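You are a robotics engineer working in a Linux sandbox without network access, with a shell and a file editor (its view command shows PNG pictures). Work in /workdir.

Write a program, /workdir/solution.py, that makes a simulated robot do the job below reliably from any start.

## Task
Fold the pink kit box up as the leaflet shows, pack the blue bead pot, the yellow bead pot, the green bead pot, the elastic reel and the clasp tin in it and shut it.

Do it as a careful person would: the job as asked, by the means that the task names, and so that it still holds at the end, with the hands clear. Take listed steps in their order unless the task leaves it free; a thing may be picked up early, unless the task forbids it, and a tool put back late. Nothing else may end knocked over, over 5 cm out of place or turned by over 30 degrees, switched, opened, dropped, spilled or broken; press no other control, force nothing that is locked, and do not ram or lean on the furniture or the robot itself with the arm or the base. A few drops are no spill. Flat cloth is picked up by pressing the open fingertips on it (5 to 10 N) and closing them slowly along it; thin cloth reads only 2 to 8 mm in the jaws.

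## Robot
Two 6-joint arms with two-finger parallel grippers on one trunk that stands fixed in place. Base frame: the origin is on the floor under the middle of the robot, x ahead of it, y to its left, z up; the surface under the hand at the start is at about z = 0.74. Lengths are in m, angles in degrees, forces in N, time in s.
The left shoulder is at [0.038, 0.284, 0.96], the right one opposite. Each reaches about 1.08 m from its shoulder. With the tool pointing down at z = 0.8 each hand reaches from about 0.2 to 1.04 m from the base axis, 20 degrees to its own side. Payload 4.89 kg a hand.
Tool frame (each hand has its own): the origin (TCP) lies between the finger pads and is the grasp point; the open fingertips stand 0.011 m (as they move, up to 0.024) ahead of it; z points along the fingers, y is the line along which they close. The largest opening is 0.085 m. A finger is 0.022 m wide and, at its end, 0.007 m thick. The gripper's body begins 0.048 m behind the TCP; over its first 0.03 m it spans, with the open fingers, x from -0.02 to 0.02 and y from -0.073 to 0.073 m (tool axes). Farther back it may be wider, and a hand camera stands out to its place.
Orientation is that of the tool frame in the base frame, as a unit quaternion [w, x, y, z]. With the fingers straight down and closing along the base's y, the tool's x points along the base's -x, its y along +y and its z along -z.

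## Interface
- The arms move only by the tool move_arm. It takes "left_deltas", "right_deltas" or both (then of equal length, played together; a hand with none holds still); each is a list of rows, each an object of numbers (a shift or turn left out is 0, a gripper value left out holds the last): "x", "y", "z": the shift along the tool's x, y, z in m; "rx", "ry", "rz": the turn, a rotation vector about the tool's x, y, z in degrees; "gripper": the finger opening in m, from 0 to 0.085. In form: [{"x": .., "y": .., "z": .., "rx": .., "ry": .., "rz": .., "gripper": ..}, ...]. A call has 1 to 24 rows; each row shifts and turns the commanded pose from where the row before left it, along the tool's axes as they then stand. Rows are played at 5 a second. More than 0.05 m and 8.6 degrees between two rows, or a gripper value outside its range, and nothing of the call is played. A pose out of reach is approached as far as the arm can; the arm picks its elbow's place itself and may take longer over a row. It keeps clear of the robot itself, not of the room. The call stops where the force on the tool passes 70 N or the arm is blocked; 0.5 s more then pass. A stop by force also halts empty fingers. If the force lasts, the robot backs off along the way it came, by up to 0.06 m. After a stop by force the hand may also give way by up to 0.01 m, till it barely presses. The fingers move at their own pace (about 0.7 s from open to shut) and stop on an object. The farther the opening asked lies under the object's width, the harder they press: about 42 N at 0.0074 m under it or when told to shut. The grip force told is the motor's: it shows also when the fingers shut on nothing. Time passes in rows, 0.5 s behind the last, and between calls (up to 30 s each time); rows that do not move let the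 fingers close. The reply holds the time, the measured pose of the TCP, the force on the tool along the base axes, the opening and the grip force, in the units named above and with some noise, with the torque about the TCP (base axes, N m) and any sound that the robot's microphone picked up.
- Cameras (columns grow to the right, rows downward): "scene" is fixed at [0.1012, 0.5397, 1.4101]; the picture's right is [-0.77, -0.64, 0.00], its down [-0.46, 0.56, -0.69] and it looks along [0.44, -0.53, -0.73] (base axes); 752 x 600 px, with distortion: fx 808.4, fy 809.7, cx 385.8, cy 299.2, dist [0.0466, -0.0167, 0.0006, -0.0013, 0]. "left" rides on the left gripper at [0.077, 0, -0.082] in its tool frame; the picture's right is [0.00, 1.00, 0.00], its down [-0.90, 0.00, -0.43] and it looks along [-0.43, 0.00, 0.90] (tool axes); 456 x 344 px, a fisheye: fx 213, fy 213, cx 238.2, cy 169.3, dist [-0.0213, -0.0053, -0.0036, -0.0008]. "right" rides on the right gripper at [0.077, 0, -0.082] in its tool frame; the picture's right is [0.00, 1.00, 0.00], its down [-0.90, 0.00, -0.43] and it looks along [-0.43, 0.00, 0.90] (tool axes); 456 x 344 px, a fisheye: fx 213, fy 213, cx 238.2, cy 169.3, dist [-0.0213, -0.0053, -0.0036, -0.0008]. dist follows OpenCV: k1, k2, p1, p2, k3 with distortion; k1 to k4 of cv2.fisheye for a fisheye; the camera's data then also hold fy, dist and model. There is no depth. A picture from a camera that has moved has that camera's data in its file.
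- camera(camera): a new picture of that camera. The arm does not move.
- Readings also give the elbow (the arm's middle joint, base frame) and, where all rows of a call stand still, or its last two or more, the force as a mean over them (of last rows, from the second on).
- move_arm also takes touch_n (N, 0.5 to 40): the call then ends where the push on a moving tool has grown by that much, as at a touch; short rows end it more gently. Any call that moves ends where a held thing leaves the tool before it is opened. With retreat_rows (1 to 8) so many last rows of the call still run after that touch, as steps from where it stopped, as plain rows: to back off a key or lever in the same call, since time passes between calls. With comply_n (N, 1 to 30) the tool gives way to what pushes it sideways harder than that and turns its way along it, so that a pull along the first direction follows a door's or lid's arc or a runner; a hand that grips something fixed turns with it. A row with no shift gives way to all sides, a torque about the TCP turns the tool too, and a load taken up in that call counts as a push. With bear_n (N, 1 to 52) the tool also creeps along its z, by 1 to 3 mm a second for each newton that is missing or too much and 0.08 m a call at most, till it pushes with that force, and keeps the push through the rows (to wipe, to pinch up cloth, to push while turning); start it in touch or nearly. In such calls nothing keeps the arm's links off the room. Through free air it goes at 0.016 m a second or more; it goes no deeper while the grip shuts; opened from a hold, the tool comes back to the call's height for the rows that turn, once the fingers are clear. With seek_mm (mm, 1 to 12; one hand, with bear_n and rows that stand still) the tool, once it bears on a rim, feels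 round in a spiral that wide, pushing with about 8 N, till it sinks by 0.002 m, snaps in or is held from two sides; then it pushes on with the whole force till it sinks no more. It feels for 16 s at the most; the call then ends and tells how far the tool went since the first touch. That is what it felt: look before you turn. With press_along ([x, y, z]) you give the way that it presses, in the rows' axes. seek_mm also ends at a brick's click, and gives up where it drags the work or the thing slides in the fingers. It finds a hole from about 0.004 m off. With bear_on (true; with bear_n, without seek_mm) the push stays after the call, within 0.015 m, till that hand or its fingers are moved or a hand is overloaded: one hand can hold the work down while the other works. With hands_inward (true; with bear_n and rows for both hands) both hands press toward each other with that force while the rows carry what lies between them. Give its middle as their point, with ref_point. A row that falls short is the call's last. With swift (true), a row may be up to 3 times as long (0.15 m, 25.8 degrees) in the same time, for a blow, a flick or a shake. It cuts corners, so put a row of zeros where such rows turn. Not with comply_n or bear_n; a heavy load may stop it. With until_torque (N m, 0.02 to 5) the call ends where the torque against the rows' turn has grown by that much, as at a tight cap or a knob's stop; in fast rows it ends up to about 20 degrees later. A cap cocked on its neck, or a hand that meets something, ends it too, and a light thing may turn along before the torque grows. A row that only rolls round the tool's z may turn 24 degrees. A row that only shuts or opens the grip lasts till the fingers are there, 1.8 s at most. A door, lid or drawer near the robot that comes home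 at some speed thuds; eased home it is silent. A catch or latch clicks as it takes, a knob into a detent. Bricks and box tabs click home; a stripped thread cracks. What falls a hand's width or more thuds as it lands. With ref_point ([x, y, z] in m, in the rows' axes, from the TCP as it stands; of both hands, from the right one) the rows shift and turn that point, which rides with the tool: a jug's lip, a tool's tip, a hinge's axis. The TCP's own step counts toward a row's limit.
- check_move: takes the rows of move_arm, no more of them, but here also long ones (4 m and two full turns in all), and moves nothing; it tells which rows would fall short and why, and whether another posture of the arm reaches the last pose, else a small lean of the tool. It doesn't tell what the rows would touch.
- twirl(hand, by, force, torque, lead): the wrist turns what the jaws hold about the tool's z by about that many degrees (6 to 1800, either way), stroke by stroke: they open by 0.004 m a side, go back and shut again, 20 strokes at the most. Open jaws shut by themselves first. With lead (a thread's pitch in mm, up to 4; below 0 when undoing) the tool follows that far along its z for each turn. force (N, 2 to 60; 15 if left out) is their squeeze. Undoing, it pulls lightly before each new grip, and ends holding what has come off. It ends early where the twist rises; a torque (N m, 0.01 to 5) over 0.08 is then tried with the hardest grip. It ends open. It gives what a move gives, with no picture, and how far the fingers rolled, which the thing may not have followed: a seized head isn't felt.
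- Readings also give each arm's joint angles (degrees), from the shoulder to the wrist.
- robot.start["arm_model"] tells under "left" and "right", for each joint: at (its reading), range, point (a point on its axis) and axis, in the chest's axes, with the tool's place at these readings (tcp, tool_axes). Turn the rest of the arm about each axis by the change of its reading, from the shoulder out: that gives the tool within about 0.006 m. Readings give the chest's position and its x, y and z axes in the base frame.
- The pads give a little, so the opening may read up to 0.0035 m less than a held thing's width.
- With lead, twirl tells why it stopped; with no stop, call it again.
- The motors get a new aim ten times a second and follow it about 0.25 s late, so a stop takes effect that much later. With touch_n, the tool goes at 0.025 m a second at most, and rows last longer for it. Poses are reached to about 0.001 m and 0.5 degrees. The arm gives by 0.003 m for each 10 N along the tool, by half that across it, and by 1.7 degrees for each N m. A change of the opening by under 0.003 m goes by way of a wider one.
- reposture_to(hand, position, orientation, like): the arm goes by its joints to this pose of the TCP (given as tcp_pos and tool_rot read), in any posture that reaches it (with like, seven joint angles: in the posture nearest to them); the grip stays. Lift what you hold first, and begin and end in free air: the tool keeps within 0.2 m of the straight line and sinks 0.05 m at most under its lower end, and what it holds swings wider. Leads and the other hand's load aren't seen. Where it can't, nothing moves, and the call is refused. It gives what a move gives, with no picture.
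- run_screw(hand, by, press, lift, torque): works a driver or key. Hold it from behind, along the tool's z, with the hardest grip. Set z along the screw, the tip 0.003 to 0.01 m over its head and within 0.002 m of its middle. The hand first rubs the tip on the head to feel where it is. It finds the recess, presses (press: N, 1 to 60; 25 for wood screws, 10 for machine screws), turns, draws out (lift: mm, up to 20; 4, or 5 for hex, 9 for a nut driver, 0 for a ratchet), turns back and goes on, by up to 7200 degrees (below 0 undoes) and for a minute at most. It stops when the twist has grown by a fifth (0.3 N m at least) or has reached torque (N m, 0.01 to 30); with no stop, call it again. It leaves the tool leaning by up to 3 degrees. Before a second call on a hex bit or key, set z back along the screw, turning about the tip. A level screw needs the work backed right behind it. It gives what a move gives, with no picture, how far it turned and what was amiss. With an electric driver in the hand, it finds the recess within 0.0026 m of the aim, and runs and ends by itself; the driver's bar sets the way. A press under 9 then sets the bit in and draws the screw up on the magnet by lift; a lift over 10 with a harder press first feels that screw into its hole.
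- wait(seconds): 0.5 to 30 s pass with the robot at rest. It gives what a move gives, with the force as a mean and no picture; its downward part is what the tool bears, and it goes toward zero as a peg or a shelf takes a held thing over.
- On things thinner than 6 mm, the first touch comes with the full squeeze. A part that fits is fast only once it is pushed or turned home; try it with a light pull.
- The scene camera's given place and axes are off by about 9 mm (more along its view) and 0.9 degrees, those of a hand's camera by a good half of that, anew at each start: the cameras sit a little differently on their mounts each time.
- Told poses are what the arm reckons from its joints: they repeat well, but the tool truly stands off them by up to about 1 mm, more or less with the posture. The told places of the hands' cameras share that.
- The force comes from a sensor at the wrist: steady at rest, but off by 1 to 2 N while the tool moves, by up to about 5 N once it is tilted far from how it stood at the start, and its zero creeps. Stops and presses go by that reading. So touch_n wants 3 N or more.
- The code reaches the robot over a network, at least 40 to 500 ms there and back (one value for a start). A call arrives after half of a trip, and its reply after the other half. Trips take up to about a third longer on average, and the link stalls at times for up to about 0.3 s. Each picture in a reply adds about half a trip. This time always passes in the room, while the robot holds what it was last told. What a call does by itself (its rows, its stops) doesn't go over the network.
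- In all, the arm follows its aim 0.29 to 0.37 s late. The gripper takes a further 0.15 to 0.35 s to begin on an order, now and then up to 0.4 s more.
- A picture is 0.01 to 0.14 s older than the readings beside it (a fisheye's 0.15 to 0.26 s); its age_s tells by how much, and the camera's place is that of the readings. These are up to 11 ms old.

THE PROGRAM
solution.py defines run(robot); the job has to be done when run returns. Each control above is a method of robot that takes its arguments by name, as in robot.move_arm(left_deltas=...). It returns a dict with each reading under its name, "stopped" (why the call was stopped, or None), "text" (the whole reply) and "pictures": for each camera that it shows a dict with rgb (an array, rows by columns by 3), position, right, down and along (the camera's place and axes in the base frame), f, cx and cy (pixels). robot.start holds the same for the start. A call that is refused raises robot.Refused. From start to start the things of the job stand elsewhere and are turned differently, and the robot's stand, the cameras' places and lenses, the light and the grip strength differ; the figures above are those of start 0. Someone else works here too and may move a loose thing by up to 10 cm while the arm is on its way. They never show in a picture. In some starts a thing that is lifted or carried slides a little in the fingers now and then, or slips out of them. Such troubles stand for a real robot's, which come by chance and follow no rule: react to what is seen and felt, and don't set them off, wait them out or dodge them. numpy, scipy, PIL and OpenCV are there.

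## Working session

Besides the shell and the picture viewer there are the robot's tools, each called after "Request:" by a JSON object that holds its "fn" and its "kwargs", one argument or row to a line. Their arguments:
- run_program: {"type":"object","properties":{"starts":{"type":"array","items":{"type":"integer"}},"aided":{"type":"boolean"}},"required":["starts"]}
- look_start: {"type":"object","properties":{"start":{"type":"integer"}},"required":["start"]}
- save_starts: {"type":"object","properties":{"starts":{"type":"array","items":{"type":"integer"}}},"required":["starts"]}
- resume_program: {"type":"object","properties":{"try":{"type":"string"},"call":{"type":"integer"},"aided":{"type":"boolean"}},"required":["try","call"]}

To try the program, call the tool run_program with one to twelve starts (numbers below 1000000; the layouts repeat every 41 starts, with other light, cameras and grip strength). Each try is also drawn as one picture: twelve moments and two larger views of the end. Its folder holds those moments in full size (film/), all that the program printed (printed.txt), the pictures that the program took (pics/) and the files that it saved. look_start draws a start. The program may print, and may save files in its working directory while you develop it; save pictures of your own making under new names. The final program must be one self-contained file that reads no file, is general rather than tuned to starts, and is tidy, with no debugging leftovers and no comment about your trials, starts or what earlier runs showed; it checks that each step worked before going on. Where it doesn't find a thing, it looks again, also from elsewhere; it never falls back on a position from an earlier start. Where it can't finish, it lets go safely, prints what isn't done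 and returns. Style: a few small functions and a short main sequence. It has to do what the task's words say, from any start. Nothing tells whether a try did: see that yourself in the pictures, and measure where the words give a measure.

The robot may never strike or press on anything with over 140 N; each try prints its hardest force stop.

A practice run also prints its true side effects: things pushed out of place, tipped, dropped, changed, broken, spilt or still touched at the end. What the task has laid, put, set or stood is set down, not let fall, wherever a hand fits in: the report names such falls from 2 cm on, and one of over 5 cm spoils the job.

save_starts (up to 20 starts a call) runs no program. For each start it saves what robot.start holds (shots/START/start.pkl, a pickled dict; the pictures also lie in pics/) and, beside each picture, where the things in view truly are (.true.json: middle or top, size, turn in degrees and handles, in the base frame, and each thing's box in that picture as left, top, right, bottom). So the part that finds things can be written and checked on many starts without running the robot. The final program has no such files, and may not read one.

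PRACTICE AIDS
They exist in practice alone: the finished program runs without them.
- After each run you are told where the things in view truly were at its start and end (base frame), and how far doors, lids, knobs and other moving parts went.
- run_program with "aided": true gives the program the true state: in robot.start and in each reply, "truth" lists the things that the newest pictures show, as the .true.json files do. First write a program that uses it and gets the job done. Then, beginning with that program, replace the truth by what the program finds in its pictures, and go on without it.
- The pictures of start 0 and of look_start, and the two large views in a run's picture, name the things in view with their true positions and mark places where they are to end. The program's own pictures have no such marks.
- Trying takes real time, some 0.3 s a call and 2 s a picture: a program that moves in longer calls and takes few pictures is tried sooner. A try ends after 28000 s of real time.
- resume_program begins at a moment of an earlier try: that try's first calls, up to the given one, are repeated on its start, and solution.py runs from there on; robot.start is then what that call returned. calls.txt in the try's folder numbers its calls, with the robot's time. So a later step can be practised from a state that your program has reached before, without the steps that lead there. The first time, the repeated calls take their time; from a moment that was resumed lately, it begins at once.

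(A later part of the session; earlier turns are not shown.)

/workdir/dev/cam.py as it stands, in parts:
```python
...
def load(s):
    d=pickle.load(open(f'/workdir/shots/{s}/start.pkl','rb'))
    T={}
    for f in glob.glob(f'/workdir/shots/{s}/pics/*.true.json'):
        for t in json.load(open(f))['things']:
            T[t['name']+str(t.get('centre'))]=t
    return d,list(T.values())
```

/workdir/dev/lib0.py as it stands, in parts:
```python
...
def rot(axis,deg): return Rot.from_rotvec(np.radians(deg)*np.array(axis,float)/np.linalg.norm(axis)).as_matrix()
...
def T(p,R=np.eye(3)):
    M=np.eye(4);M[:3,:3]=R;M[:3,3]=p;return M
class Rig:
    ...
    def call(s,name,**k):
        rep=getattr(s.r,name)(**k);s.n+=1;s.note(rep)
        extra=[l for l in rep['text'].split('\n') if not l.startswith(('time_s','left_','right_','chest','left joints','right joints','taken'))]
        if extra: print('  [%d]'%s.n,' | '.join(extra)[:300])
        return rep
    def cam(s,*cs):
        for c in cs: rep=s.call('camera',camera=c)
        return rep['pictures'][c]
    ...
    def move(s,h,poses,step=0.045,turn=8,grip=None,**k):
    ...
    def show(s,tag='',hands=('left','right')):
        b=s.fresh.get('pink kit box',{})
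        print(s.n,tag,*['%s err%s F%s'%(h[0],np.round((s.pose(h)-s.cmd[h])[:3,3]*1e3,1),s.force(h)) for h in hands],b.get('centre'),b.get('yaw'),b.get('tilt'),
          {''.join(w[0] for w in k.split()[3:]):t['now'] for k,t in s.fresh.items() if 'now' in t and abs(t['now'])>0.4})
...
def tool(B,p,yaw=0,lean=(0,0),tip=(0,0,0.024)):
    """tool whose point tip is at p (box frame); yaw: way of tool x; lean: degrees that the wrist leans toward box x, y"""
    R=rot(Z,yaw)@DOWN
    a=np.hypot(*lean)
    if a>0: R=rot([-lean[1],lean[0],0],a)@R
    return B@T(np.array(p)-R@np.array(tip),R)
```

Request:
{"fn": "resume_program", "kwargs": {
  "try": "016_start32",
  "call": 30,
  "aided": true
}}

```text
start 32: the program ran to its end; ended at 149 s after 29 calls; force stops 1, the hardest at 82 N; side effects: kit box is still touched; picture: runs/018_start32/film.png
truly, at the start (base frame, m): pink kit box middle [0.425, 0.013, 0.741], turned -179.0 degrees; bead pot middle [0.56, 0.255, 0.748], turned 164.0 degrees; pink kit box inside top [0.425, 0.011, 0.743], turned -179.0 degrees; bead pot middle [0.601, 0.151, 0.748], turned -125.0 degrees; bead pot middle [0.597, 0.046, 0.748], turned 159.0 degrees; elastic reel middle [0.632, -0.039, 0.748], turned -80.0 degrees; clasp tin middle [0.632, -0.172, 0.748], turned 91.0 degrees; leaflet middle [0.784, 0.071, 0.873], turned -89.0 degrees; pink kit box left lid wing middle [0.519, -0.197, 0.741], turned to 0.0 degrees (shut 90.0, open 0.0); pink kit box left back ear middle [0.528, -0.092, 0.741], turned to 0.0 degrees (shut 90.0, open 0.0); pink kit box left front ear middle [0.525, 0.122, 0.741], turned to -0.0 degrees (shut 90.0, open 0.0); pink kit box lid middle [0.427, -0.195, 0.741], turned to -0.0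 degrees (shut 90.0, open 0.0); pink kit box left side middle [0.527, 0.014, 0.741], turned to -0.0 degrees (shut 90.0, open 0.0); pink kit box back wall middle [0.426, -0.094, 0.741], turned to -0.0 degrees (shut 90.0, open 0.0); orange t-shirt middle [0.487, 0.474, 0.77], its own corners (two of the hem, then the upper outer ends) [[0.505, 0.467, 0.745], [0.471, 0.525, 0.745], [0.449, 0.561, 0.749], [0.553, 0.401, 0.745]], the middle of its top edge [0.487, 0.589, 0.745], 24% lying open; pink kit box lid flap middle [0.429, -0.292, 0.741], turned to -0.0 degrees (shut 90.0, open 0.0)
truly, at the end (base frame, m): pink kit box middle [0.395, 0.04, 0.741], turned 164.0 degrees; bead pot middle [0.56, 0.255, 0.748], turned 164.0 degrees; pink kit box inside top [0.394, 0.038, 0.743], turned 164.0 degrees; bead pot middle [0.601, 0.151, 0.748], turned -125.0 degrees; bead pot middle [0.655, 0.125, 0.748], turned 161.0 degrees; elastic reel middle [0.632, -0.039, 0.748], turned -80.0 degrees; clasp tin middle [0.632, -0.172, 0.748], turned 91.0 degrees; pink kit box left side middle [0.478, 0.016, 0.765], turned to 67.8 degrees (shut 90.0, open 0.0); pink kit box left front ear middle [0.476, 0.105, 0.775], turned to 76.3 degrees (shut 90.0, open 0.0); pink kit box left back ear middle [0.448, -0.086, 0.765], turned to 1.4 degrees (shut 90.0, open 0.0); pink kit box front wall middle [0.424, 0.143, 0.742], turned to 0.0 degrees (shut 90.0, open 0.0); pink kit box right side middle [0.315, 0.063, 0.766], turned to 75.2 degrees (shut 90.0, open 0.0); pink kit box right front ear middle [0.365, 0.136, 0.773], turned to 79.1 degrees (shut 90.0, open 0.0); pink kit box back wall middle [0.366, -0.063, 0.741], turned to 0.0 degrees (shut 90.0, open 0.0); pink kit box right back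 ear middle [0.319, -0.023, 0.773], turned to 83.7 degrees (shut 90.0, open 0.0); pink kit box left lid wing middle [0.425, -0.188, 0.742], turned to 0.0 degrees (shut 90.0, open 0.0)
truly, parts that move: pink kit box left lid wing turns from 90 (shut) to 0 (open) degrees: 0 at the start, 0 to 0 on the way, 0 at the end; pink kit box left back ear turns from 90 (shut) to 0 (open) degrees: 0 at the start, -4.4 to 1.4 on the way, 1.4 at the end; pink kit box left front ear turns from 90 (shut) to 0 (open) degrees: -0 at the start, -0 to 149.2 on the way, 76.3 at the end; pink kit box lid turns from 90 (shut) to 0 (open) degrees: -0 at the start, -0.3 to -0 on the way, -0.2 at the end; pink kit box left side turns from 90 (shut) to 0 (open) degrees: -0 at the start, -0 to 74.6 on the way, 67.8 at the end; pink kit box back wall turns from 90 (shut) to 0 (open) degrees: -0 at the start, -0 to 0.4 on the way, 0 at the end; pink kit box lid flap turns from 90 (shut) to 0 (open) degrees: -0 at the start, -0 to -0 on the way, -0 at the end; pink kit box right back ear turns from 90 (shut) to 0 (open) degrees: -1.2 at the start, -1.2 to 162.4 on the way, 83.7 at the end
6 ear l err[-0.6  0.   0.2] F[-1.3  0.8 -1.3] [0.428, 0.013, 0.741] -180.0 0 {'rfe': 33.2, 'rs': 84.9, 'rbe': -1.2, 'ls': 67.6}
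7 ear l err[-0.4 -0.1  0.8] F[ 1.   0.6 -0.8] [0.428, 0.013, 0.741] -180.0 0 {'rfe': 153.5, 'rs': 76.4, 'rbe': -1.2, 'ls': 67.6}
8 free [0.428, 0.013, 0.741] -180.0 0 {'rfe': 79.5, 'rs': 76.2, 'rbe': -1.2, 'ls': 67.6}
10 ear l err[-0.4  0.7  0.6] F[ 2.5  0.  -1.3] [0.428, 0.013, 0.741] -180.0 0 {'lfe': 38.1, 'rs': 76.2, 'ls': 74.6, 'rbe': -1.2}
11 ear l err[-0.4 -0.4  0.3] F[-0.4  0.6 -0.4] [0.428, 0.013, 0.741] -180.0 0 {'lfe': 149.2, 'ls': 62.9, 'rs': 76.2, 'rbe': -1.2, 'rfe': 79.5}
12 free [0.428, 0.013, 0.741] -180.0 0 {'lfe': 76.6, 'rs': 76.2, 'rbe': -1.2, 'ls': 62.7}
21 ear r err[-1.3  0.3  1.6] F[-1.4 -1.4 -0.1] [0.428, 0.013, 0.741] -180.0 0 {'rbe': 31.5, 'rfe': 79.5, 'rs': 84.8, 'lfe': 76.6, 'ls': 62.6}
22 ear r err[-0.8 -0.2 -0. ] F[ 1.3 -0.7  0.5] [0.428, 0.013, 0.741] -180.0 0 {'rbe': 162.4, 'rs': 75.5, 'rfe': 79.5, 'lfe': 76.6, 'ls': 62.6}
23 free [0.428, 0.013, 0.741] -180.0 0 {'rbe': 84.0, 'rfe': 79.5, 'rs': 75.2, 'lfe': 76.6, 'ls': 62.6}
25 ear r err[14.  -6.7 18.5] F[ 28.3 -21.4  38.8] [0.415, 0.025, 0.741] 168.0 0 {'lbe': -4.4, 'ls': 55.4, 'rs': 75.2, 'rfe': 79.4, 'lfe': 76.5, 'rbe': 84.0}
  [26] stops so far: 1, the hardest at 82 N | stopped in row 3 (right hand): the force on the tool passed its limit at 82 N (the readings are from after the stop); the commanded pose is now the measured one
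26 ear r err[0. 0. 0.] F[1.  0.2 0.8] [0.415, 0.025, 0.741] 168.0 0 {'lbe': 0.7, 'ls': 68.0, 'lfe': 76.5, 'rs': 75.2, 'rfe': 79.4, 'rbe': 84.0}
  [27] stops so far: 1, the hardest at 82 N
27 free [0.395, 0.04, 0.741] 164.0 0 {'ls': 67.8, 'lfe': 76.3, 'lbe': 1.4, 'rs': 75.2, 'rfe': 79.1, 'rbe': 83.7}
```

```bash
cd /workdir; ls; ls dev runs; cat dev/lib0.py; cat dev/p1.py; cat dev/e.py
```

```text
dev
pics
runs
shots
solution.py
start0
dev:
cam.py
e.py
last.sh
lib0.py
m.png
mont.py
p1.py

runs:
003_start32
004_start32
005_start32
006_start32
007_start32
008_start32
009_start32
010_start32
011_start32
012_start32
013_start32
014_start32
015_start32
016_start32
017_start32
018_start32
import numpy as np, pickle
from scipy.spatial.transform import Rotation as Rot
np.set_printoptions(precision=4,suppress=True,linewidth=200)
def rot(axis,deg): return Rot.from_rotvec(np.radians(deg)*np.array(axis,float)/np.linalg.norm(axis)).as_matrix()
X,Y,Z=np.eye(3)
def T(p,R=np.eye(3)):
    M=np.eye(4);M[:3,:3]=R;M[:3,3]=p;return M
class Rig:
    def __init__(s,robot):
        s.r=robot;s.st=dict(robot.start);s.n=0
        s.cmd={h:s.pose(h) for h in('left','right')}
        s.truth={}
        s.note(robot.start)
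    def note(s,rep):
        s.st.update(rep)
        s.fresh={t['name']:t for t in rep.get('truth',[])}
        s.truth.update(s.fresh)
    def pose(s,h):
        w,x,y,z=s.st[h+'_tool_rot']
        return T(s.st[h+'_tcp_pos'],Rot.from_quat([x,y,z,w]).as_matrix())
    def force(s,h): return np.array(s.st[h+'_wrist_force'])
    def call(s,name,**k):
        rep=getattr(s.r,name)(**k);s.n+=1;s.note(rep)
        extra=[l for l in rep['text'].split('\n') if not l.startswith(('time_s','left_','right_','chest','left joints','right joints','taken'))]
        if extra: print('  [%d]'%s.n,' | '.join(extra)[:300])
        return rep
    def cam(s,*cs):
        for c in cs: rep=s.call('camera',camera=c)
        return rep['pictures'][c]
    def rows(s,h,poses,step,turn,grip):
        cur=s.cmd[h];out=[]
        for P in poses:
            d=P[:3,3]-cur[:3,3];rv=Rot.from_matrix(cur[:3,:3].T@P[:3,:3]).as_rotvec()
            n=int(max(1,np.ceil(np.linalg.norm(d)/step-1e-6),np.ceil(np.degrees(np.linalg.norm(rv))/turn)))
            R=cur[:3,:3]
            for i in range(n):
                v=np.r_[R.T@d/n,np.degrees(rv)/n]
                out.append(dict(zip(('x','y','z','rx','ry','rz'),map(float,v))))
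                R=R@Rot.from_rotvec(rv/n).as_matrix()
            cur=P
        if grip is not None: out[0]['gripper']=float(grip)
        return out
    def move(s,h,poses,step=0.045,turn=8,grip=None,**k):
        if isinstance(poses,np.ndarray): poses=[poses]
        rows=s.rows(h,poses,step,turn,grip)
        for i in range(0,len(rows),24):
            rep=s.call('move_arm',**{h+'_deltas':rows[i:i+24]},**k)
            if rep['stopped']:
                s.cmd[h]=s.pose(h);return False
        s.cmd[h]=poses[-1]
        return True
    def show(s,tag='',hands=('left','right')):
        b=s.fresh.get('pink kit box',{})
        print(s.n,tag,*['%s err%s F%s'%(h[0],np.round((s.pose(h)-s.cmd[h])[:3,3]*1e3,1),s.force(h)) for h in hands],b.get('centre'),b.get('yaw'),b.get('tilt'),
          {''.join(w[0] for w in k.split()[3:]):t['now'] for k,t in s.fresh.items() if 'now' in t and abs(t['now'])>0.4})
    def boxframe(s):
        b=s.truth['pink kit box'];c=np.array(b['centre'])
        loc={'left lid wing':(-.072,.2085),'right lid wing':(.072,.2085),'lid flap':(0,.2846),'lid':(0,.1319),'inner wall':(0,-.1384),'wall top':(0,-.1315),'left front ear':(-.1023,-.0781),'left back ear':(-.1023,.0782),'left side':(-.0765,0),'right side':(.0765,0),'back wall':(0,.0817),'front wall':(0,-.0816)}
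        A=[(0,0)];B=[c[:2]]
        for k,v in loc.items():
            if 'pink kit box '+k in s.truth: A.append(v);B.append(s.truth['pink kit box '+k]['pivot'][:2])
        A=np.array(A)@[1,1j];B=np.array(B)@[1,1j]
        a=np.angle(np.sum((B-B.mean())*np.conj(A-A.mean())));o=B.mean()-A.mean()*np.exp(1j*a)
        return T([o.real,o.imag,0.74],rot(Z,np.degrees(a)))
DOWN=np.diag([1.,-1,-1])
def tool(B,p,yaw=0,lean=(0,0),tip=(0,0,0.024)):
    """tool whose point tip is at p (box frame); yaw: way of tool x; lean: degrees that the wrist leans toward box x, y"""
    R=rot(Z,yaw)@DOWN
    a=np.hypot(*lean)
    if a>0: R=rot([-lean[1],lean[0],0],a)@R
    return B@T(np.array(p)-R@np.array(tip),R)
R_=np.radians
def frame(g):
    b=g.truth['pink kit box'];return T([*b['centre'][:2],.74],rot(Z,b['yaw']))
def side(g,sg,extra=False):
    B=frame(g)
    h=lambda z:tool(B,[-0.035*sg,0.05,z],yaw=0,lean=(-5*sg,35),tip=(0,-.006,.0235))
    f=lambda x,z:tool(B,[sg*x,0.01,z],yaw=0,tip=(-.011*sg,0,.0235))
    g.move('left',[T([0,0,.1])@g.cmd['left'],tool(B,[0,-.15,.15])],grip=0.0)
    g.move('right',[T([0,0,.03])@g.cmd['right'],h(.08),h(.012)],grip=0.0)
    g.move('right',h(-.012),step=0.004)
    g.move('left',[f(.135,.15),f(.135,.02),f(.135,.003)])
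    g.cam('left')
    r=.0505
    g.move('left',[f(.131,-.0005),f(.118,-.0005)],step=.003)
    g.move('left',[f(.0765+r*np.cos(a)-.009,r*np.sin(a)) for a in R_(np.arange(3,37,3))]);g.show()
    g.move('left',[f(.135,.03),f(.135,.003)],step=.02)
    g.move('left',[f(.128,.001),f(.119,.001)]+[f(.0765+r*np.cos(a)-.007*np.cos(a),r*np.sin(a)-.011) for a in R_(np.arange(15,61,5))],step=.005)
    for w in ((0,0,0,20) if extra else (0,)):
        g.move('left',[f(.0745+.037*np.cos(a),.037*np.sin(a)) for a in R_(range(60,136,15))],step=.01);g.show('max',[])
        if w:g.call('wait',seconds=w)
        g.move('left',[f(.0745+.037*np.cos(a),.037*np.sin(a)) for a in R_(range(135,59,-15))]+[f(.115,.035)],step=.01);g.show('free',[])
def hold(g,hand,B,p,lean,yaw):
    R=tool(np.eye(4),[0,0,0],yaw=yaw,lean=lean)[:3,:3]
    tip=(-.011*np.sign(round(R[2,0],2)),-.006*np.sign(round(R[2,1],2)),.0235)
    h=lambda z:tool(B,[*p,z],yaw=yaw,lean=lean,tip=tip)
    g.move(hand,[h(.1),h(.012)],grip=0.0)
    g.move(hand,h(-.010),step=0.005)
def up(g,hand,d=.1):
    g.move(hand,T([0,0,d])@g.cmd[hand])
def ear(g,hand,B,sx,sy,amax,yaw=0):
    f=lambda a,z=.024,r=.036:tool(B,[sx*(.083-r*np.sin(R_(a))),sy*(.078+r*np.cos(R_(a))),z],yaw=yaw,tip=(0,0,.0235),lean=(0,sy*8))
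    g.move(hand,[f(-45,.08,.042),f(-45,r=.042)])
    g.move(hand,[f(a) for a in np.linspace(-30,amax,14)]);g.show('ear',[hand])
    g.move(hand,[f(a) for a in np.linspace(amax,35,7)]+[f(35,.08)]);g.show('free',[])
def ear(g,hand,B,sx,sy,amax,yaw=0):
    def f(a,z=.011,r=.046):
        c,s=np.cos(R_(a)),np.sin(R_(a))
        return tool(B,[sx*(.080-r*s),sy*(.078+r*c),z],yaw=yaw,tip=(0,0,.0235),lean=(sx*14*max(c,0),sy*10))
    g.move(hand,[f(-35,.08,.052),f(-35,r=.052)])
    g.move(hand,[f(a) for a in np.linspace(-20,20,5)]);g.show('ear',[hand])
    g.move(hand,[f(a) for a in np.linspace(30,amax,10)]);g.show('ear',[hand])
    g.move(hand,[f(a) for a in np.linspace(amax,45,7)]+[f(45,.08)]);g.show('free',[])
def run(robot):
    g=Rig(robot);g.cmd['right']=T([0,0,-.013])@g.cmd['right']
    B=frame(g)
    up(g,'right');hold(g,'right',B,(0,.045),(0,35),-90)
    g.cam('right')
    ear(g,'left',B,1,-1,135,-90);ear(g,'left',B,-1,-1,135,-90)
    g.cam('right')
    up(g,'right');g.move('right',tool(B,[0,.15,.1],yaw=90))
    hold(g,'left',B,(0,-.02),(0,-30),90)
    g.cam('left')
    ear(g,'right',B,1,1,142,90);ear(g,'right',B,-1,1,142,90)
    g.cam('left','scene')
```

```bash
cd /workdir; cat dev/cam.py dev/mont.py dev/last.sh; cat runs/018_start32/calls.txt | cut -c1-200 | tail -40; ls runs/018_start32 runs/018_start32/pics
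```

```text
import numpy as np, cv2, pickle, json, glob
def project(pic, pts):
    d=np.asarray(pts,float)-pic['position']
    x,y,z=d@pic['right'],d@pic['down'],d@pic['along']
    k=pic['dist']
    if pic['model']=='fisheye':
        r=np.hypot(x,y)+1e-12; t=np.arctan2(r,z)
        s=t*(1+k[0]*t**2+k[1]*t**4+k[2]*t**6+k[3]*t**8)/r
        u,v=x*s,y*s
    else:
        x,y=x/z,y/z; r2=x*x+y*y; g=1+k[0]*r2+k[1]*r2**2+k[4]*r2**3
        u=x*g+2*k[2]*x*y+k[3]*(r2+2*x*x); v=y*g+k[2]*(r2+2*y*y)+2*k[3]*x*y
    return np.stack([pic['cx']+pic['f']*u,pic['cy']+pic['fy']*v],-1)
def load(s):
    d=pickle.load(open(f'/workdir/shots/{s}/start.pkl','rb'))
    T={}
    for f in glob.glob(f'/workdir/shots/{s}/pics/*.true.json'):
        for t in json.load(open(f))['things']:
            T[t['name']+str(t.get('centre'))]=t
    return d,list(T.values())
import sys, cv2, numpy as np
def mont(files, cols, out, scale=1.0, labels=None):
    ims=[cv2.imread(f) if isinstance(f,str) else f for f in files]
    ims=[cv2.resize(i,None,fx=scale,fy=scale,interpolation=cv2.INTER_AREA if scale<1 else cv2.INTER_CUBIC) for i in ims]
    h=max(i.shape[0] for i in ims); w=max(i.shape[1] for i in ims)
    rows=(len(ims)+cols-1)//cols
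    M=np.zeros((rows*h,cols*w,3),np.uint8)
    for k,i in enumerate(ims):
        i=i.copy()
        lab=labels[k] if labels else (files[k].split('/')[-1] if isinstance(files[k],str) else str(k))
        cv2.putText(i,str(lab),(4,14),0,0.5,(0,0,0),3);cv2.putText(i,str(lab),(4,14),0,0.5,(0,255,255),1)
        M[(k//cols)*h:(k//cols)*h+i.shape[0],(k%cols)*w:(k%cols)*w+i.shape[1]]=i
    cv2.imwrite(out,M)
if __name__=='__main__':
    mont(sys.argv[4:],int(sys.argv[2]),sys.argv[1],float(sys.argv[3]))
#!/bin/bash
# montage of the pictures that the last run took: last.sh cols scale [pattern]
R=$(ls -d /workdir/runs/* | tail -1)
python3 /workdir/dev/mont.py /workdir/dev/m.png $1 $2 $(ls $R/pics/*${3}*.png | grep -v /000_)
20 66.7 s move_arm
21 68.7 s move_arm
22 71.2 s move_arm
23 71.4 s camera
24 73.6 s move_arm
25 76.8 s move_arm
26 78.4 s move_arm
27 82.0 s move_arm
28 84.0 s move_arm
29 87.5 s move_arm
30 89.3 s move_arm
31 90.6 s move_arm
32 94.2 s move_arm
33 96.0 s move_arm
34 96.2 s camera
35 99.8 s move_arm
36 101.6 s move_arm
37 104.4 s move_arm
38 107.0 s move_arm
39 109.0 s move_arm
40 110.8 s move_arm
41 113.6 s move_arm
42 116.1 s move_arm
43 116.3 s camera
44 117.8 s move_arm
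45 123.2 s move_arm
46 128.7 s move_arm
47 129.7 s move_arm
48 131.4 s move_arm
49 131.6 s camera
50 133.6 s move_arm
51 135.4 s move_arm
52 138.2 s move_arm
53 140.7 s move_arm
54 142.7 s move_arm
55 144.5 s move_arm
56 145.7 s move_arm
57 148.7 s move_arm
58 148.8 s camera
59 149.1 s camera
runs/018_start32:
calls.txt
film
film.png
pics
printed.txt
solution.py

runs/018_start32/pics:
049_right.json
049_right.png
061_right.json
061_right.png
069_left.json
069_left.png
080_left.json
080_left.png
081_scene.json
081_scene.png
```

View /workdir/start0/pics/000_scene.png

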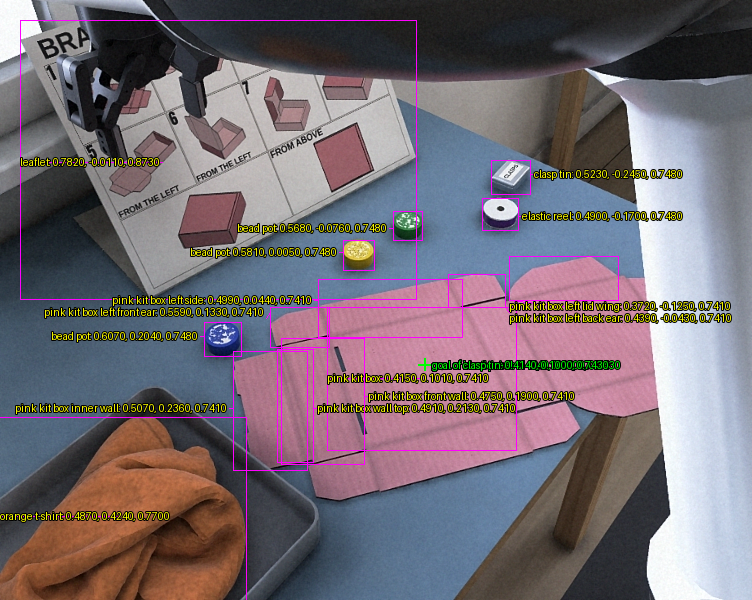

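View /workdir/runs/018_start32/film.png

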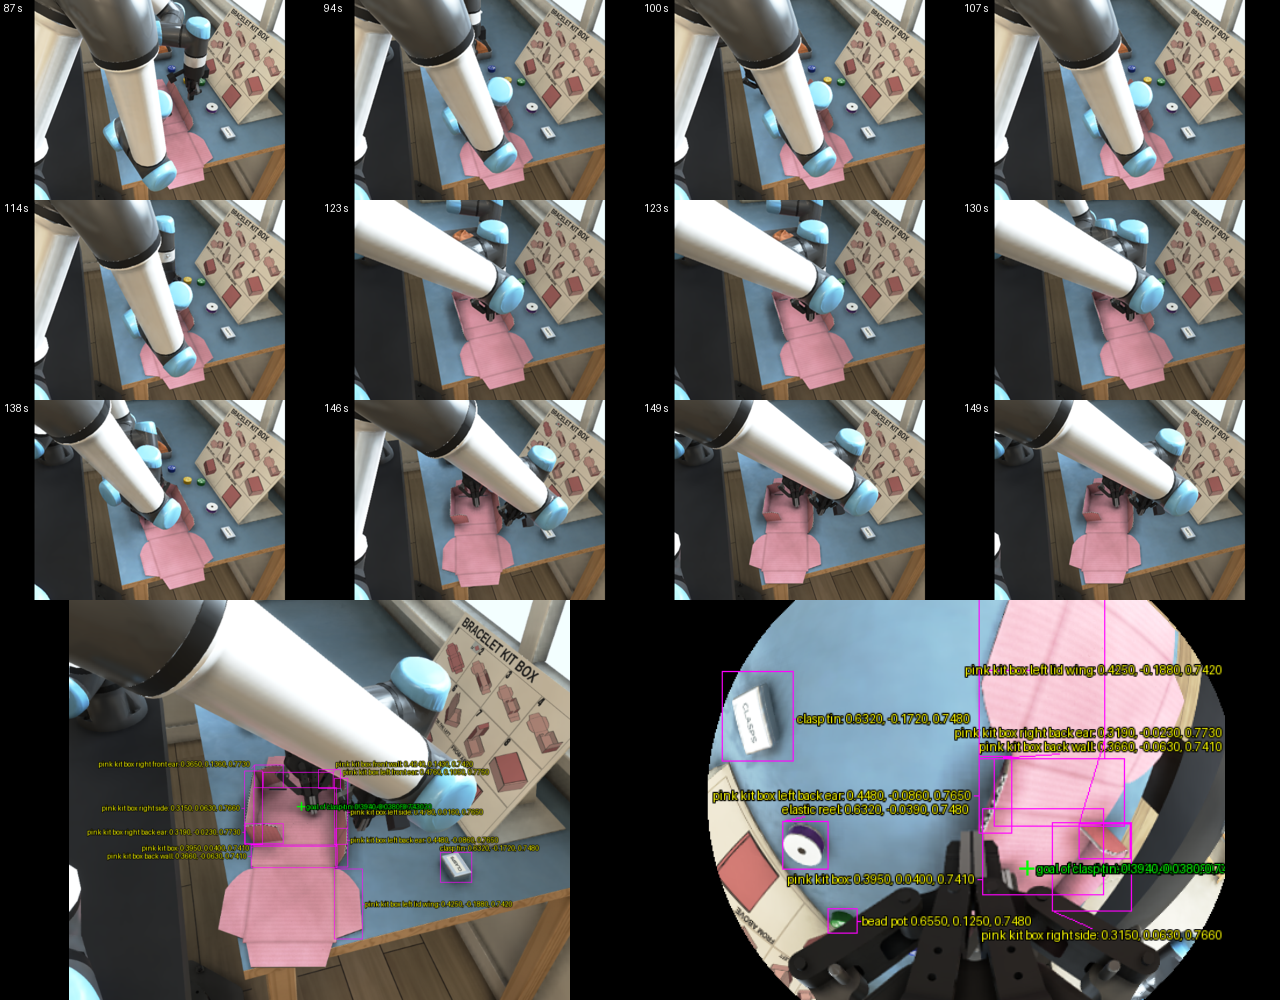

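```bash
cd /workdir; cat runs/018_start32/printed.txt | cut -c1-330; python3 - <<'E'
import json,glob
f=sorted(glob.glob('shots/32/pics/*.true.json'))
for t in json.load(open(f[-1]))['things']: print(t)
E
```

```text
6 ear l err[-0.6  0.   0.2] F[-1.3  0.8 -1.3] [0.428, 0.013, 0.741] -180.0 0 {'rfe': 33.2, 'rs': 84.9, 'rbe': -1.2, 'ls': 67.6}
7 ear l err[-0.4 -0.1  0.8] F[ 1.   0.6 -0.8] [0.428, 0.013, 0.741] -180.0 0 {'rfe': 153.5, 'rs': 76.4, 'rbe': -1.2, 'ls': 67.6}
8 free [0.428, 0.013, 0.741] -180.0 0 {'rfe': 79.5, 'rs': 76.2, 'rbe': -1.2, 'ls': 67.6}
10 ear l err[-0.4  0.7  0.6] F[ 2.5  0.  -1.3] [0.428, 0.013, 0.741] -180.0 0 {'lfe': 38.1, 'rs': 76.2, 'ls': 74.6, 'rbe': -1.2}
11 ear l err[-0.4 -0.4  0.3] F[-0.4  0.6 -0.4] [0.428, 0.013, 0.741] -180.0 0 {'lfe': 149.2, 'ls': 62.9, 'rs': 76.2, 'rbe': -1.2, 'rfe': 79.5}
12 free [0.428, 0.013, 0.741] -180.0 0 {'lfe': 76.6, 'rs': 76.2, 'rbe': -1.2, 'ls': 62.7}
21 ear r err[-1.3  0.3  1.6] F[-1.4 -1.4 -0.1] [0.428, 0.013, 0.741] -180.0 0 {'rbe': 31.5, 'rfe': 79.5, 'rs': 84.8, 'lfe': 76.6, 'ls': 62.6}
22 ear r err[-0.8 -0.2 -0. ] F[ 1.3 -0.7  0.5] [0.428, 0.013, 0.741] -180.0 0 {'rbe': 162.4, 'rs': 75.5, 'rfe': 79.5, 'lfe': 76.6, 'ls': 62.6}
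23 free [0.428, 0.013, 0.741] -180.0 0 {'rbe': 84.0, 'rfe': 79.5, 'rs': 75.2, 'lfe': 76.6, 'ls': 62.6}
25 ear r err[14.  -6.7 18.5] F[ 28.3 -21.4  38.8] [0.415, 0.025, 0.741] 168.0 0 {'lbe': -4.4, 'ls': 55.4, 'rs': 75.2, 'rfe': 79.4, 'lfe': 76.5, 'rbe': 84.0}
  [26] stops so far: 1, the hardest at 82 N | stopped in row 3 (right hand): the force on the tool passed its limit at 82 N (the readings are from after the stop); the commanded pose is now the measured one
26 ear r err[0. 0. 0.] F[1.  0.2 0.8] [0.415, 0.025, 0.741] 168.0 0 {'lbe': 0.7, 'ls': 68.0, 'lfe': 76.5, 'rs': 75.2, 'rfe': 79.4, 'rbe': 84.0}
  [27] stops so far: 1, the hardest at 82 N
27 free [0.395, 0.04, 0.741] 164.0 0 {'ls': 67.8, 'lfe': 76.3, 'lbe': 1.4, 'rs': 75.2, 'rfe': 79.1, 'rbe': 83.7}
{'name': 'pink kit box', 'centre': [0.425, 0.013, 0.741], 'size': [0.153, 0.163, 0.003], 'yaw': -179.0, 'tilt': 0, 'foot_top_z': [0.74, 0.743], 'box': [298, 281, 447, 391]}
{'name': 'bead pot', 'centre': [0.56, 0.255, 0.748], 'size': [0.037, 0.037, 0.017], 'yaw': 164.0, 'tilt': 0, 'foot_top_z': [0.74, 0.757], 'box': [400, 196, 424, 218]}
{'name': 'pink kit box inside', 'top': [0.425, 0.011, 0.743], 'size': [0.126, 0.126], 'yaw': -179.0}
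{'name': 'bead pot', 'centre': [0.601, 0.151, 0.748], 'size': [0.037, 0.037, 0.017], 'yaw': -125.0, 'tilt': 0, 'foot_top_z': [0.74, 0.757], 'box': [447, 230, 472, 254]}
{'name': 'bead pot', 'centre': [0.597, 0.046, 0.748], 'size': [0.037, 0.037, 0.017], 'yaw': 159.0, 'tilt': 0, 'foot_top_z': [0.74, 0.757], 'box': [470, 275, 497, 301]}
{'name': 'elastic reel', 'centre': [0.632, -0.039, 0.748], 'size': [0.044, 0.044, 0.017], 'yaw': -80.0, 'tilt': 0, 'foot_top_z': [0.74, 0.757], 'box': [514, 308, 550, 341]}
{'name': 'clasp tin', 'centre': [0.632, -0.172, 0.748], 'size': [0.051, 0.035, 0.017], 'yaw': 91.0, 'tilt': 0, 'foot_top_z': [0.74, 0.757], 'box': [557, 378, 604, 423]}
{'name': 'leaflet', 'centre': [0.784, 0.071, 0.873], 'size': [0.42, 0.193, 0.265], 'yaw': -89.0, 'tilt': 0, 'foot_top_z': [0.74, 1.005], 'box': [480, 60, 775, 376]}
{'name': 'pink kit box left lid wing', 'centre': [0.519, -0.197, 0.741], 'handles': [[0.534, -0.209, 0.741]], 'moves': 'turns', 'axis': [0.01, -1.0, 0.0], 'pivot': [0.499, -0.194, 0.741], 'now': 0.0, 'shut_open': [90.0, 0.0], 'box': [459, 396, 536, 496]}
{'name': 'pink kit box left back ear', 'centre': [0.528, -0.092, 0.741], 'handles': [[0.518, -0.114, 0.741]], 'moves': 'turns', 'axis': [-1.0, -0.01, 0.0], 'pivot': [0.528, -0.064, 0.741], 'now': 0.0, 'shut_open': [90.0, 0.0], 'box': [448, 353, 493, 396]}
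{'name': 'pink kit box left front ear', 'centre': [0.525, 0.122, 0.741], 'handles': [[0.515, 0.144, 0.741]], 'moves': 'turns', 'axis': [1.0, 0.01, 0.0], 'pivot': [0.526, 0.093, 0.741], 'now': -0.0, 'shut_open': [90.0, 0.0], 'box': [396, 252, 439, 282]}
{'name': 'pink kit box lid', 'centre': [0.427, -0.195, 0.741], 'moves': 'turns', 'axis': [-1.0, -0.01, 0.0], 'pivot': [0.427, -0.119, 0.741], 'now': -0.0, 'shut_open': [90.0, 0.0], 'box': [340, 394, 510, 538]}
{'name': 'pink kit box left side', 'centre': [0.527, 0.014, 0.741], 'moves': 'turns', 'axis': [0.01, -1.0, 0.0], 'pivot': [0.501, 0.014, 0.741], 'now': -0.0, 'shut_open': [90.0, 0.0], 'box': [406, 276, 483, 362]}
{'name': 'pink kit box back wall', 'centre': [0.426, -0.094, 0.741], 'moves': 'turns', 'axis': [-1.0, -0.01, 0.0], 'pivot': [0.426, -0.069, 0.741], 'now': -0.0, 'shut_open': [90.0, 0.0], 'box': [326, 363, 461, 423]}
{'name': 'orange t-shirt', 'centre': [0.487, 0.474, 0.77], 'corners': [[0.376, 0.509, 0.749], [0.425, 0.395, 0.775], [0.586, 0.383, 0.752], [0.521, 0.584, 0.752]], 'top_z': 0.817, 'own_corners': [[0.505, 0.467, 0.745], [0.471, 0.525, 0.745], [0.449, 0.561, 0.749], [0.553, 0.401, 0.745]], 'lies_open': 0.24, 'neck': [0.487, 0.589, 0.745], 'box': [266, 90, 402, 168]}
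{'name': 'pink kit box lid flap', 'centre': [0.429, -0.292, 0.741], 'handles': [[0.429, -0.306, 0.741]], 'moves': 'turns', 'axis': [-1.0, -0.01, 0.0], 'pivot': [0.428, -0.272, 0.741], 'now': -0.0, 'shut_open': [90.0, 0.0], 'box': [383, 501, 512, 571]}
```

```bash
cd /workdir; cat > dev/p1.py <<'E'
R_=np.radians
def frame(g):
    b=g.truth['pink kit box'];return T([*b['centre'][:2],.74],rot(Z,b['yaw']))
def side(g,sg,dwell=25):
    B=frame(g)
    h=lambda z:tool(B,[-0.035*sg,0.05,z],yaw=0,lean=(-5*sg,35),tip=(0,-.006,.0235))
    f=lambda x,z:tool(B,[sg*x,0.01,z],yaw=0,tip=(-.011*sg,0,.0235))
    g.move('left',[T([0,0,.1])@g.cmd['left'],tool(B,[0,-.15,.15])],grip=0.0)
    g.move('right',[T([0,0,.03])@g.cmd['right'],h(.08),h(.012)],grip=0.0)
    g.move('right',h(-.012),step=0.004)
    g.move('left',[f(.135,.15),f(.135,.02),f(.135,.003)])
    g.cam('left')
    r=.0505
    g.move('left',[f(.131,-.0005),f(.118,-.0005)],step=.003)
    g.move('left',[f(.0765+r*np.cos(a)-.009,r*np.sin(a)) for a in R_(np.arange(3,37,3))]);g.show()
    g.move('left',[f(.135,.03),f(.135,.003)],step=.02)
    g.move('left',[f(.128,.001),f(.119,.001)]+[f(.0765+r*np.cos(a)-.007*np.cos(a),r*np.sin(a)-.011) for a in R_(np.arange(15,61,5))],step=.005)
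    g.move('left',[f(.0745+.037*np.cos(a),.037*np.sin(a)) for a in R_(range(60,136,15))],step=.01);g.show('max',['left'])
    for w in (5,10,15):
        g.call('wait',seconds=w);g.show('dwell',['left'])
    g.move('left',[f(.0745+.037*np.cos(a),.037*np.sin(a)) for a in R_(range(135,59,-15))]+[f(.115,.035)],step=.01);g.show('free',[])
def hold(g,hand,B,p,lean,yaw):
    R=tool(np.eye(4),[0,0,0],yaw=yaw,lean=lean)[:3,:3]
    tip=(-.011*np.sign(round(R[2,0],2)),-.006*np.sign(round(R[2,1],2)),.0235)
    h=lambda z:tool(B,[*p,z],yaw=yaw,lean=lean,tip=tip)
    g.move(hand,[h(.1),h(.1),h(.1),h(.012)],grip=0.0)
    g.move(hand,h(-.010),step=0.005)
def up(g,hand,d=.1):
    g.move(hand,T([0,0,d])@g.cmd[hand])
def ear(g,hand,B,sx,sy,amax,yaw=0):
    def f(a,z=.011,r=.046):
        c,s=np.cos(R_(a)),np.sin(R_(a))
        return tool(B,[sx*(.080-r*s),sy*(.078+r*c),z],yaw=yaw,tip=(0,0,.0235),lean=(sx*14*max(c,0),sy*10))
    g.move(hand,[f(-38,.08,.054)]*3+[f(-38,r=.054)])
    g.move(hand,[f(a) for a in np.linspace(-20,20,5)]+[f(a) for a in np.linspace(30,amax,10)]);g.show('ear',[hand])
    g.move(hand,[f(a) for a in np.linspace(amax,45,7)]+[f(45,.08)]);g.show('free',[])
E
cat > dev/e.py <<'E'
def run(robot):
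    g=Rig(robot)
    side(g,1);side(g,-1)
    B=frame(g)
    up(g,'left');g.move('left',tool(B,[0,-.15,.15],yaw=-90))
    up(g,'right');hold(g,'right',B,(0,.045),(0,35),-90)
    g.cam('right');B=frame(g)
    ear(g,'left',B,1,-1,125,-90);ear(g,'left',B,-1,-1,125,-90)
    up(g,'right');g.move('right',[tool(B,[0,.15,.1],yaw=0),tool(B,[0,.15,.1],yaw=90)])
    g.move('left',tool(B,[0,-.1,.1],yaw=0))
    hold(g,'left',B,(0,-.02),(0,-30),90)
    g.cam('left')
    ear(g,'right',B,1,1,135,90);ear(g,'right',B,-1,1,135,90)
    g.cam('left')
    up(g,'left');g.move('left',[tool(B,[0,-.2,.1],yaw=0),tool(B,[0,-.2,.1],yaw=-90)])
    g.move('right',tool(B,[0,.1,.1],yaw=0))
    hold(g,'right',B,(0,.025),(0,27),-90)
    g.cam('right');g.show('held')
E
cat dev/lib0.py dev/p1.py dev/e.py > solution.py
```

```text
(no output)
```

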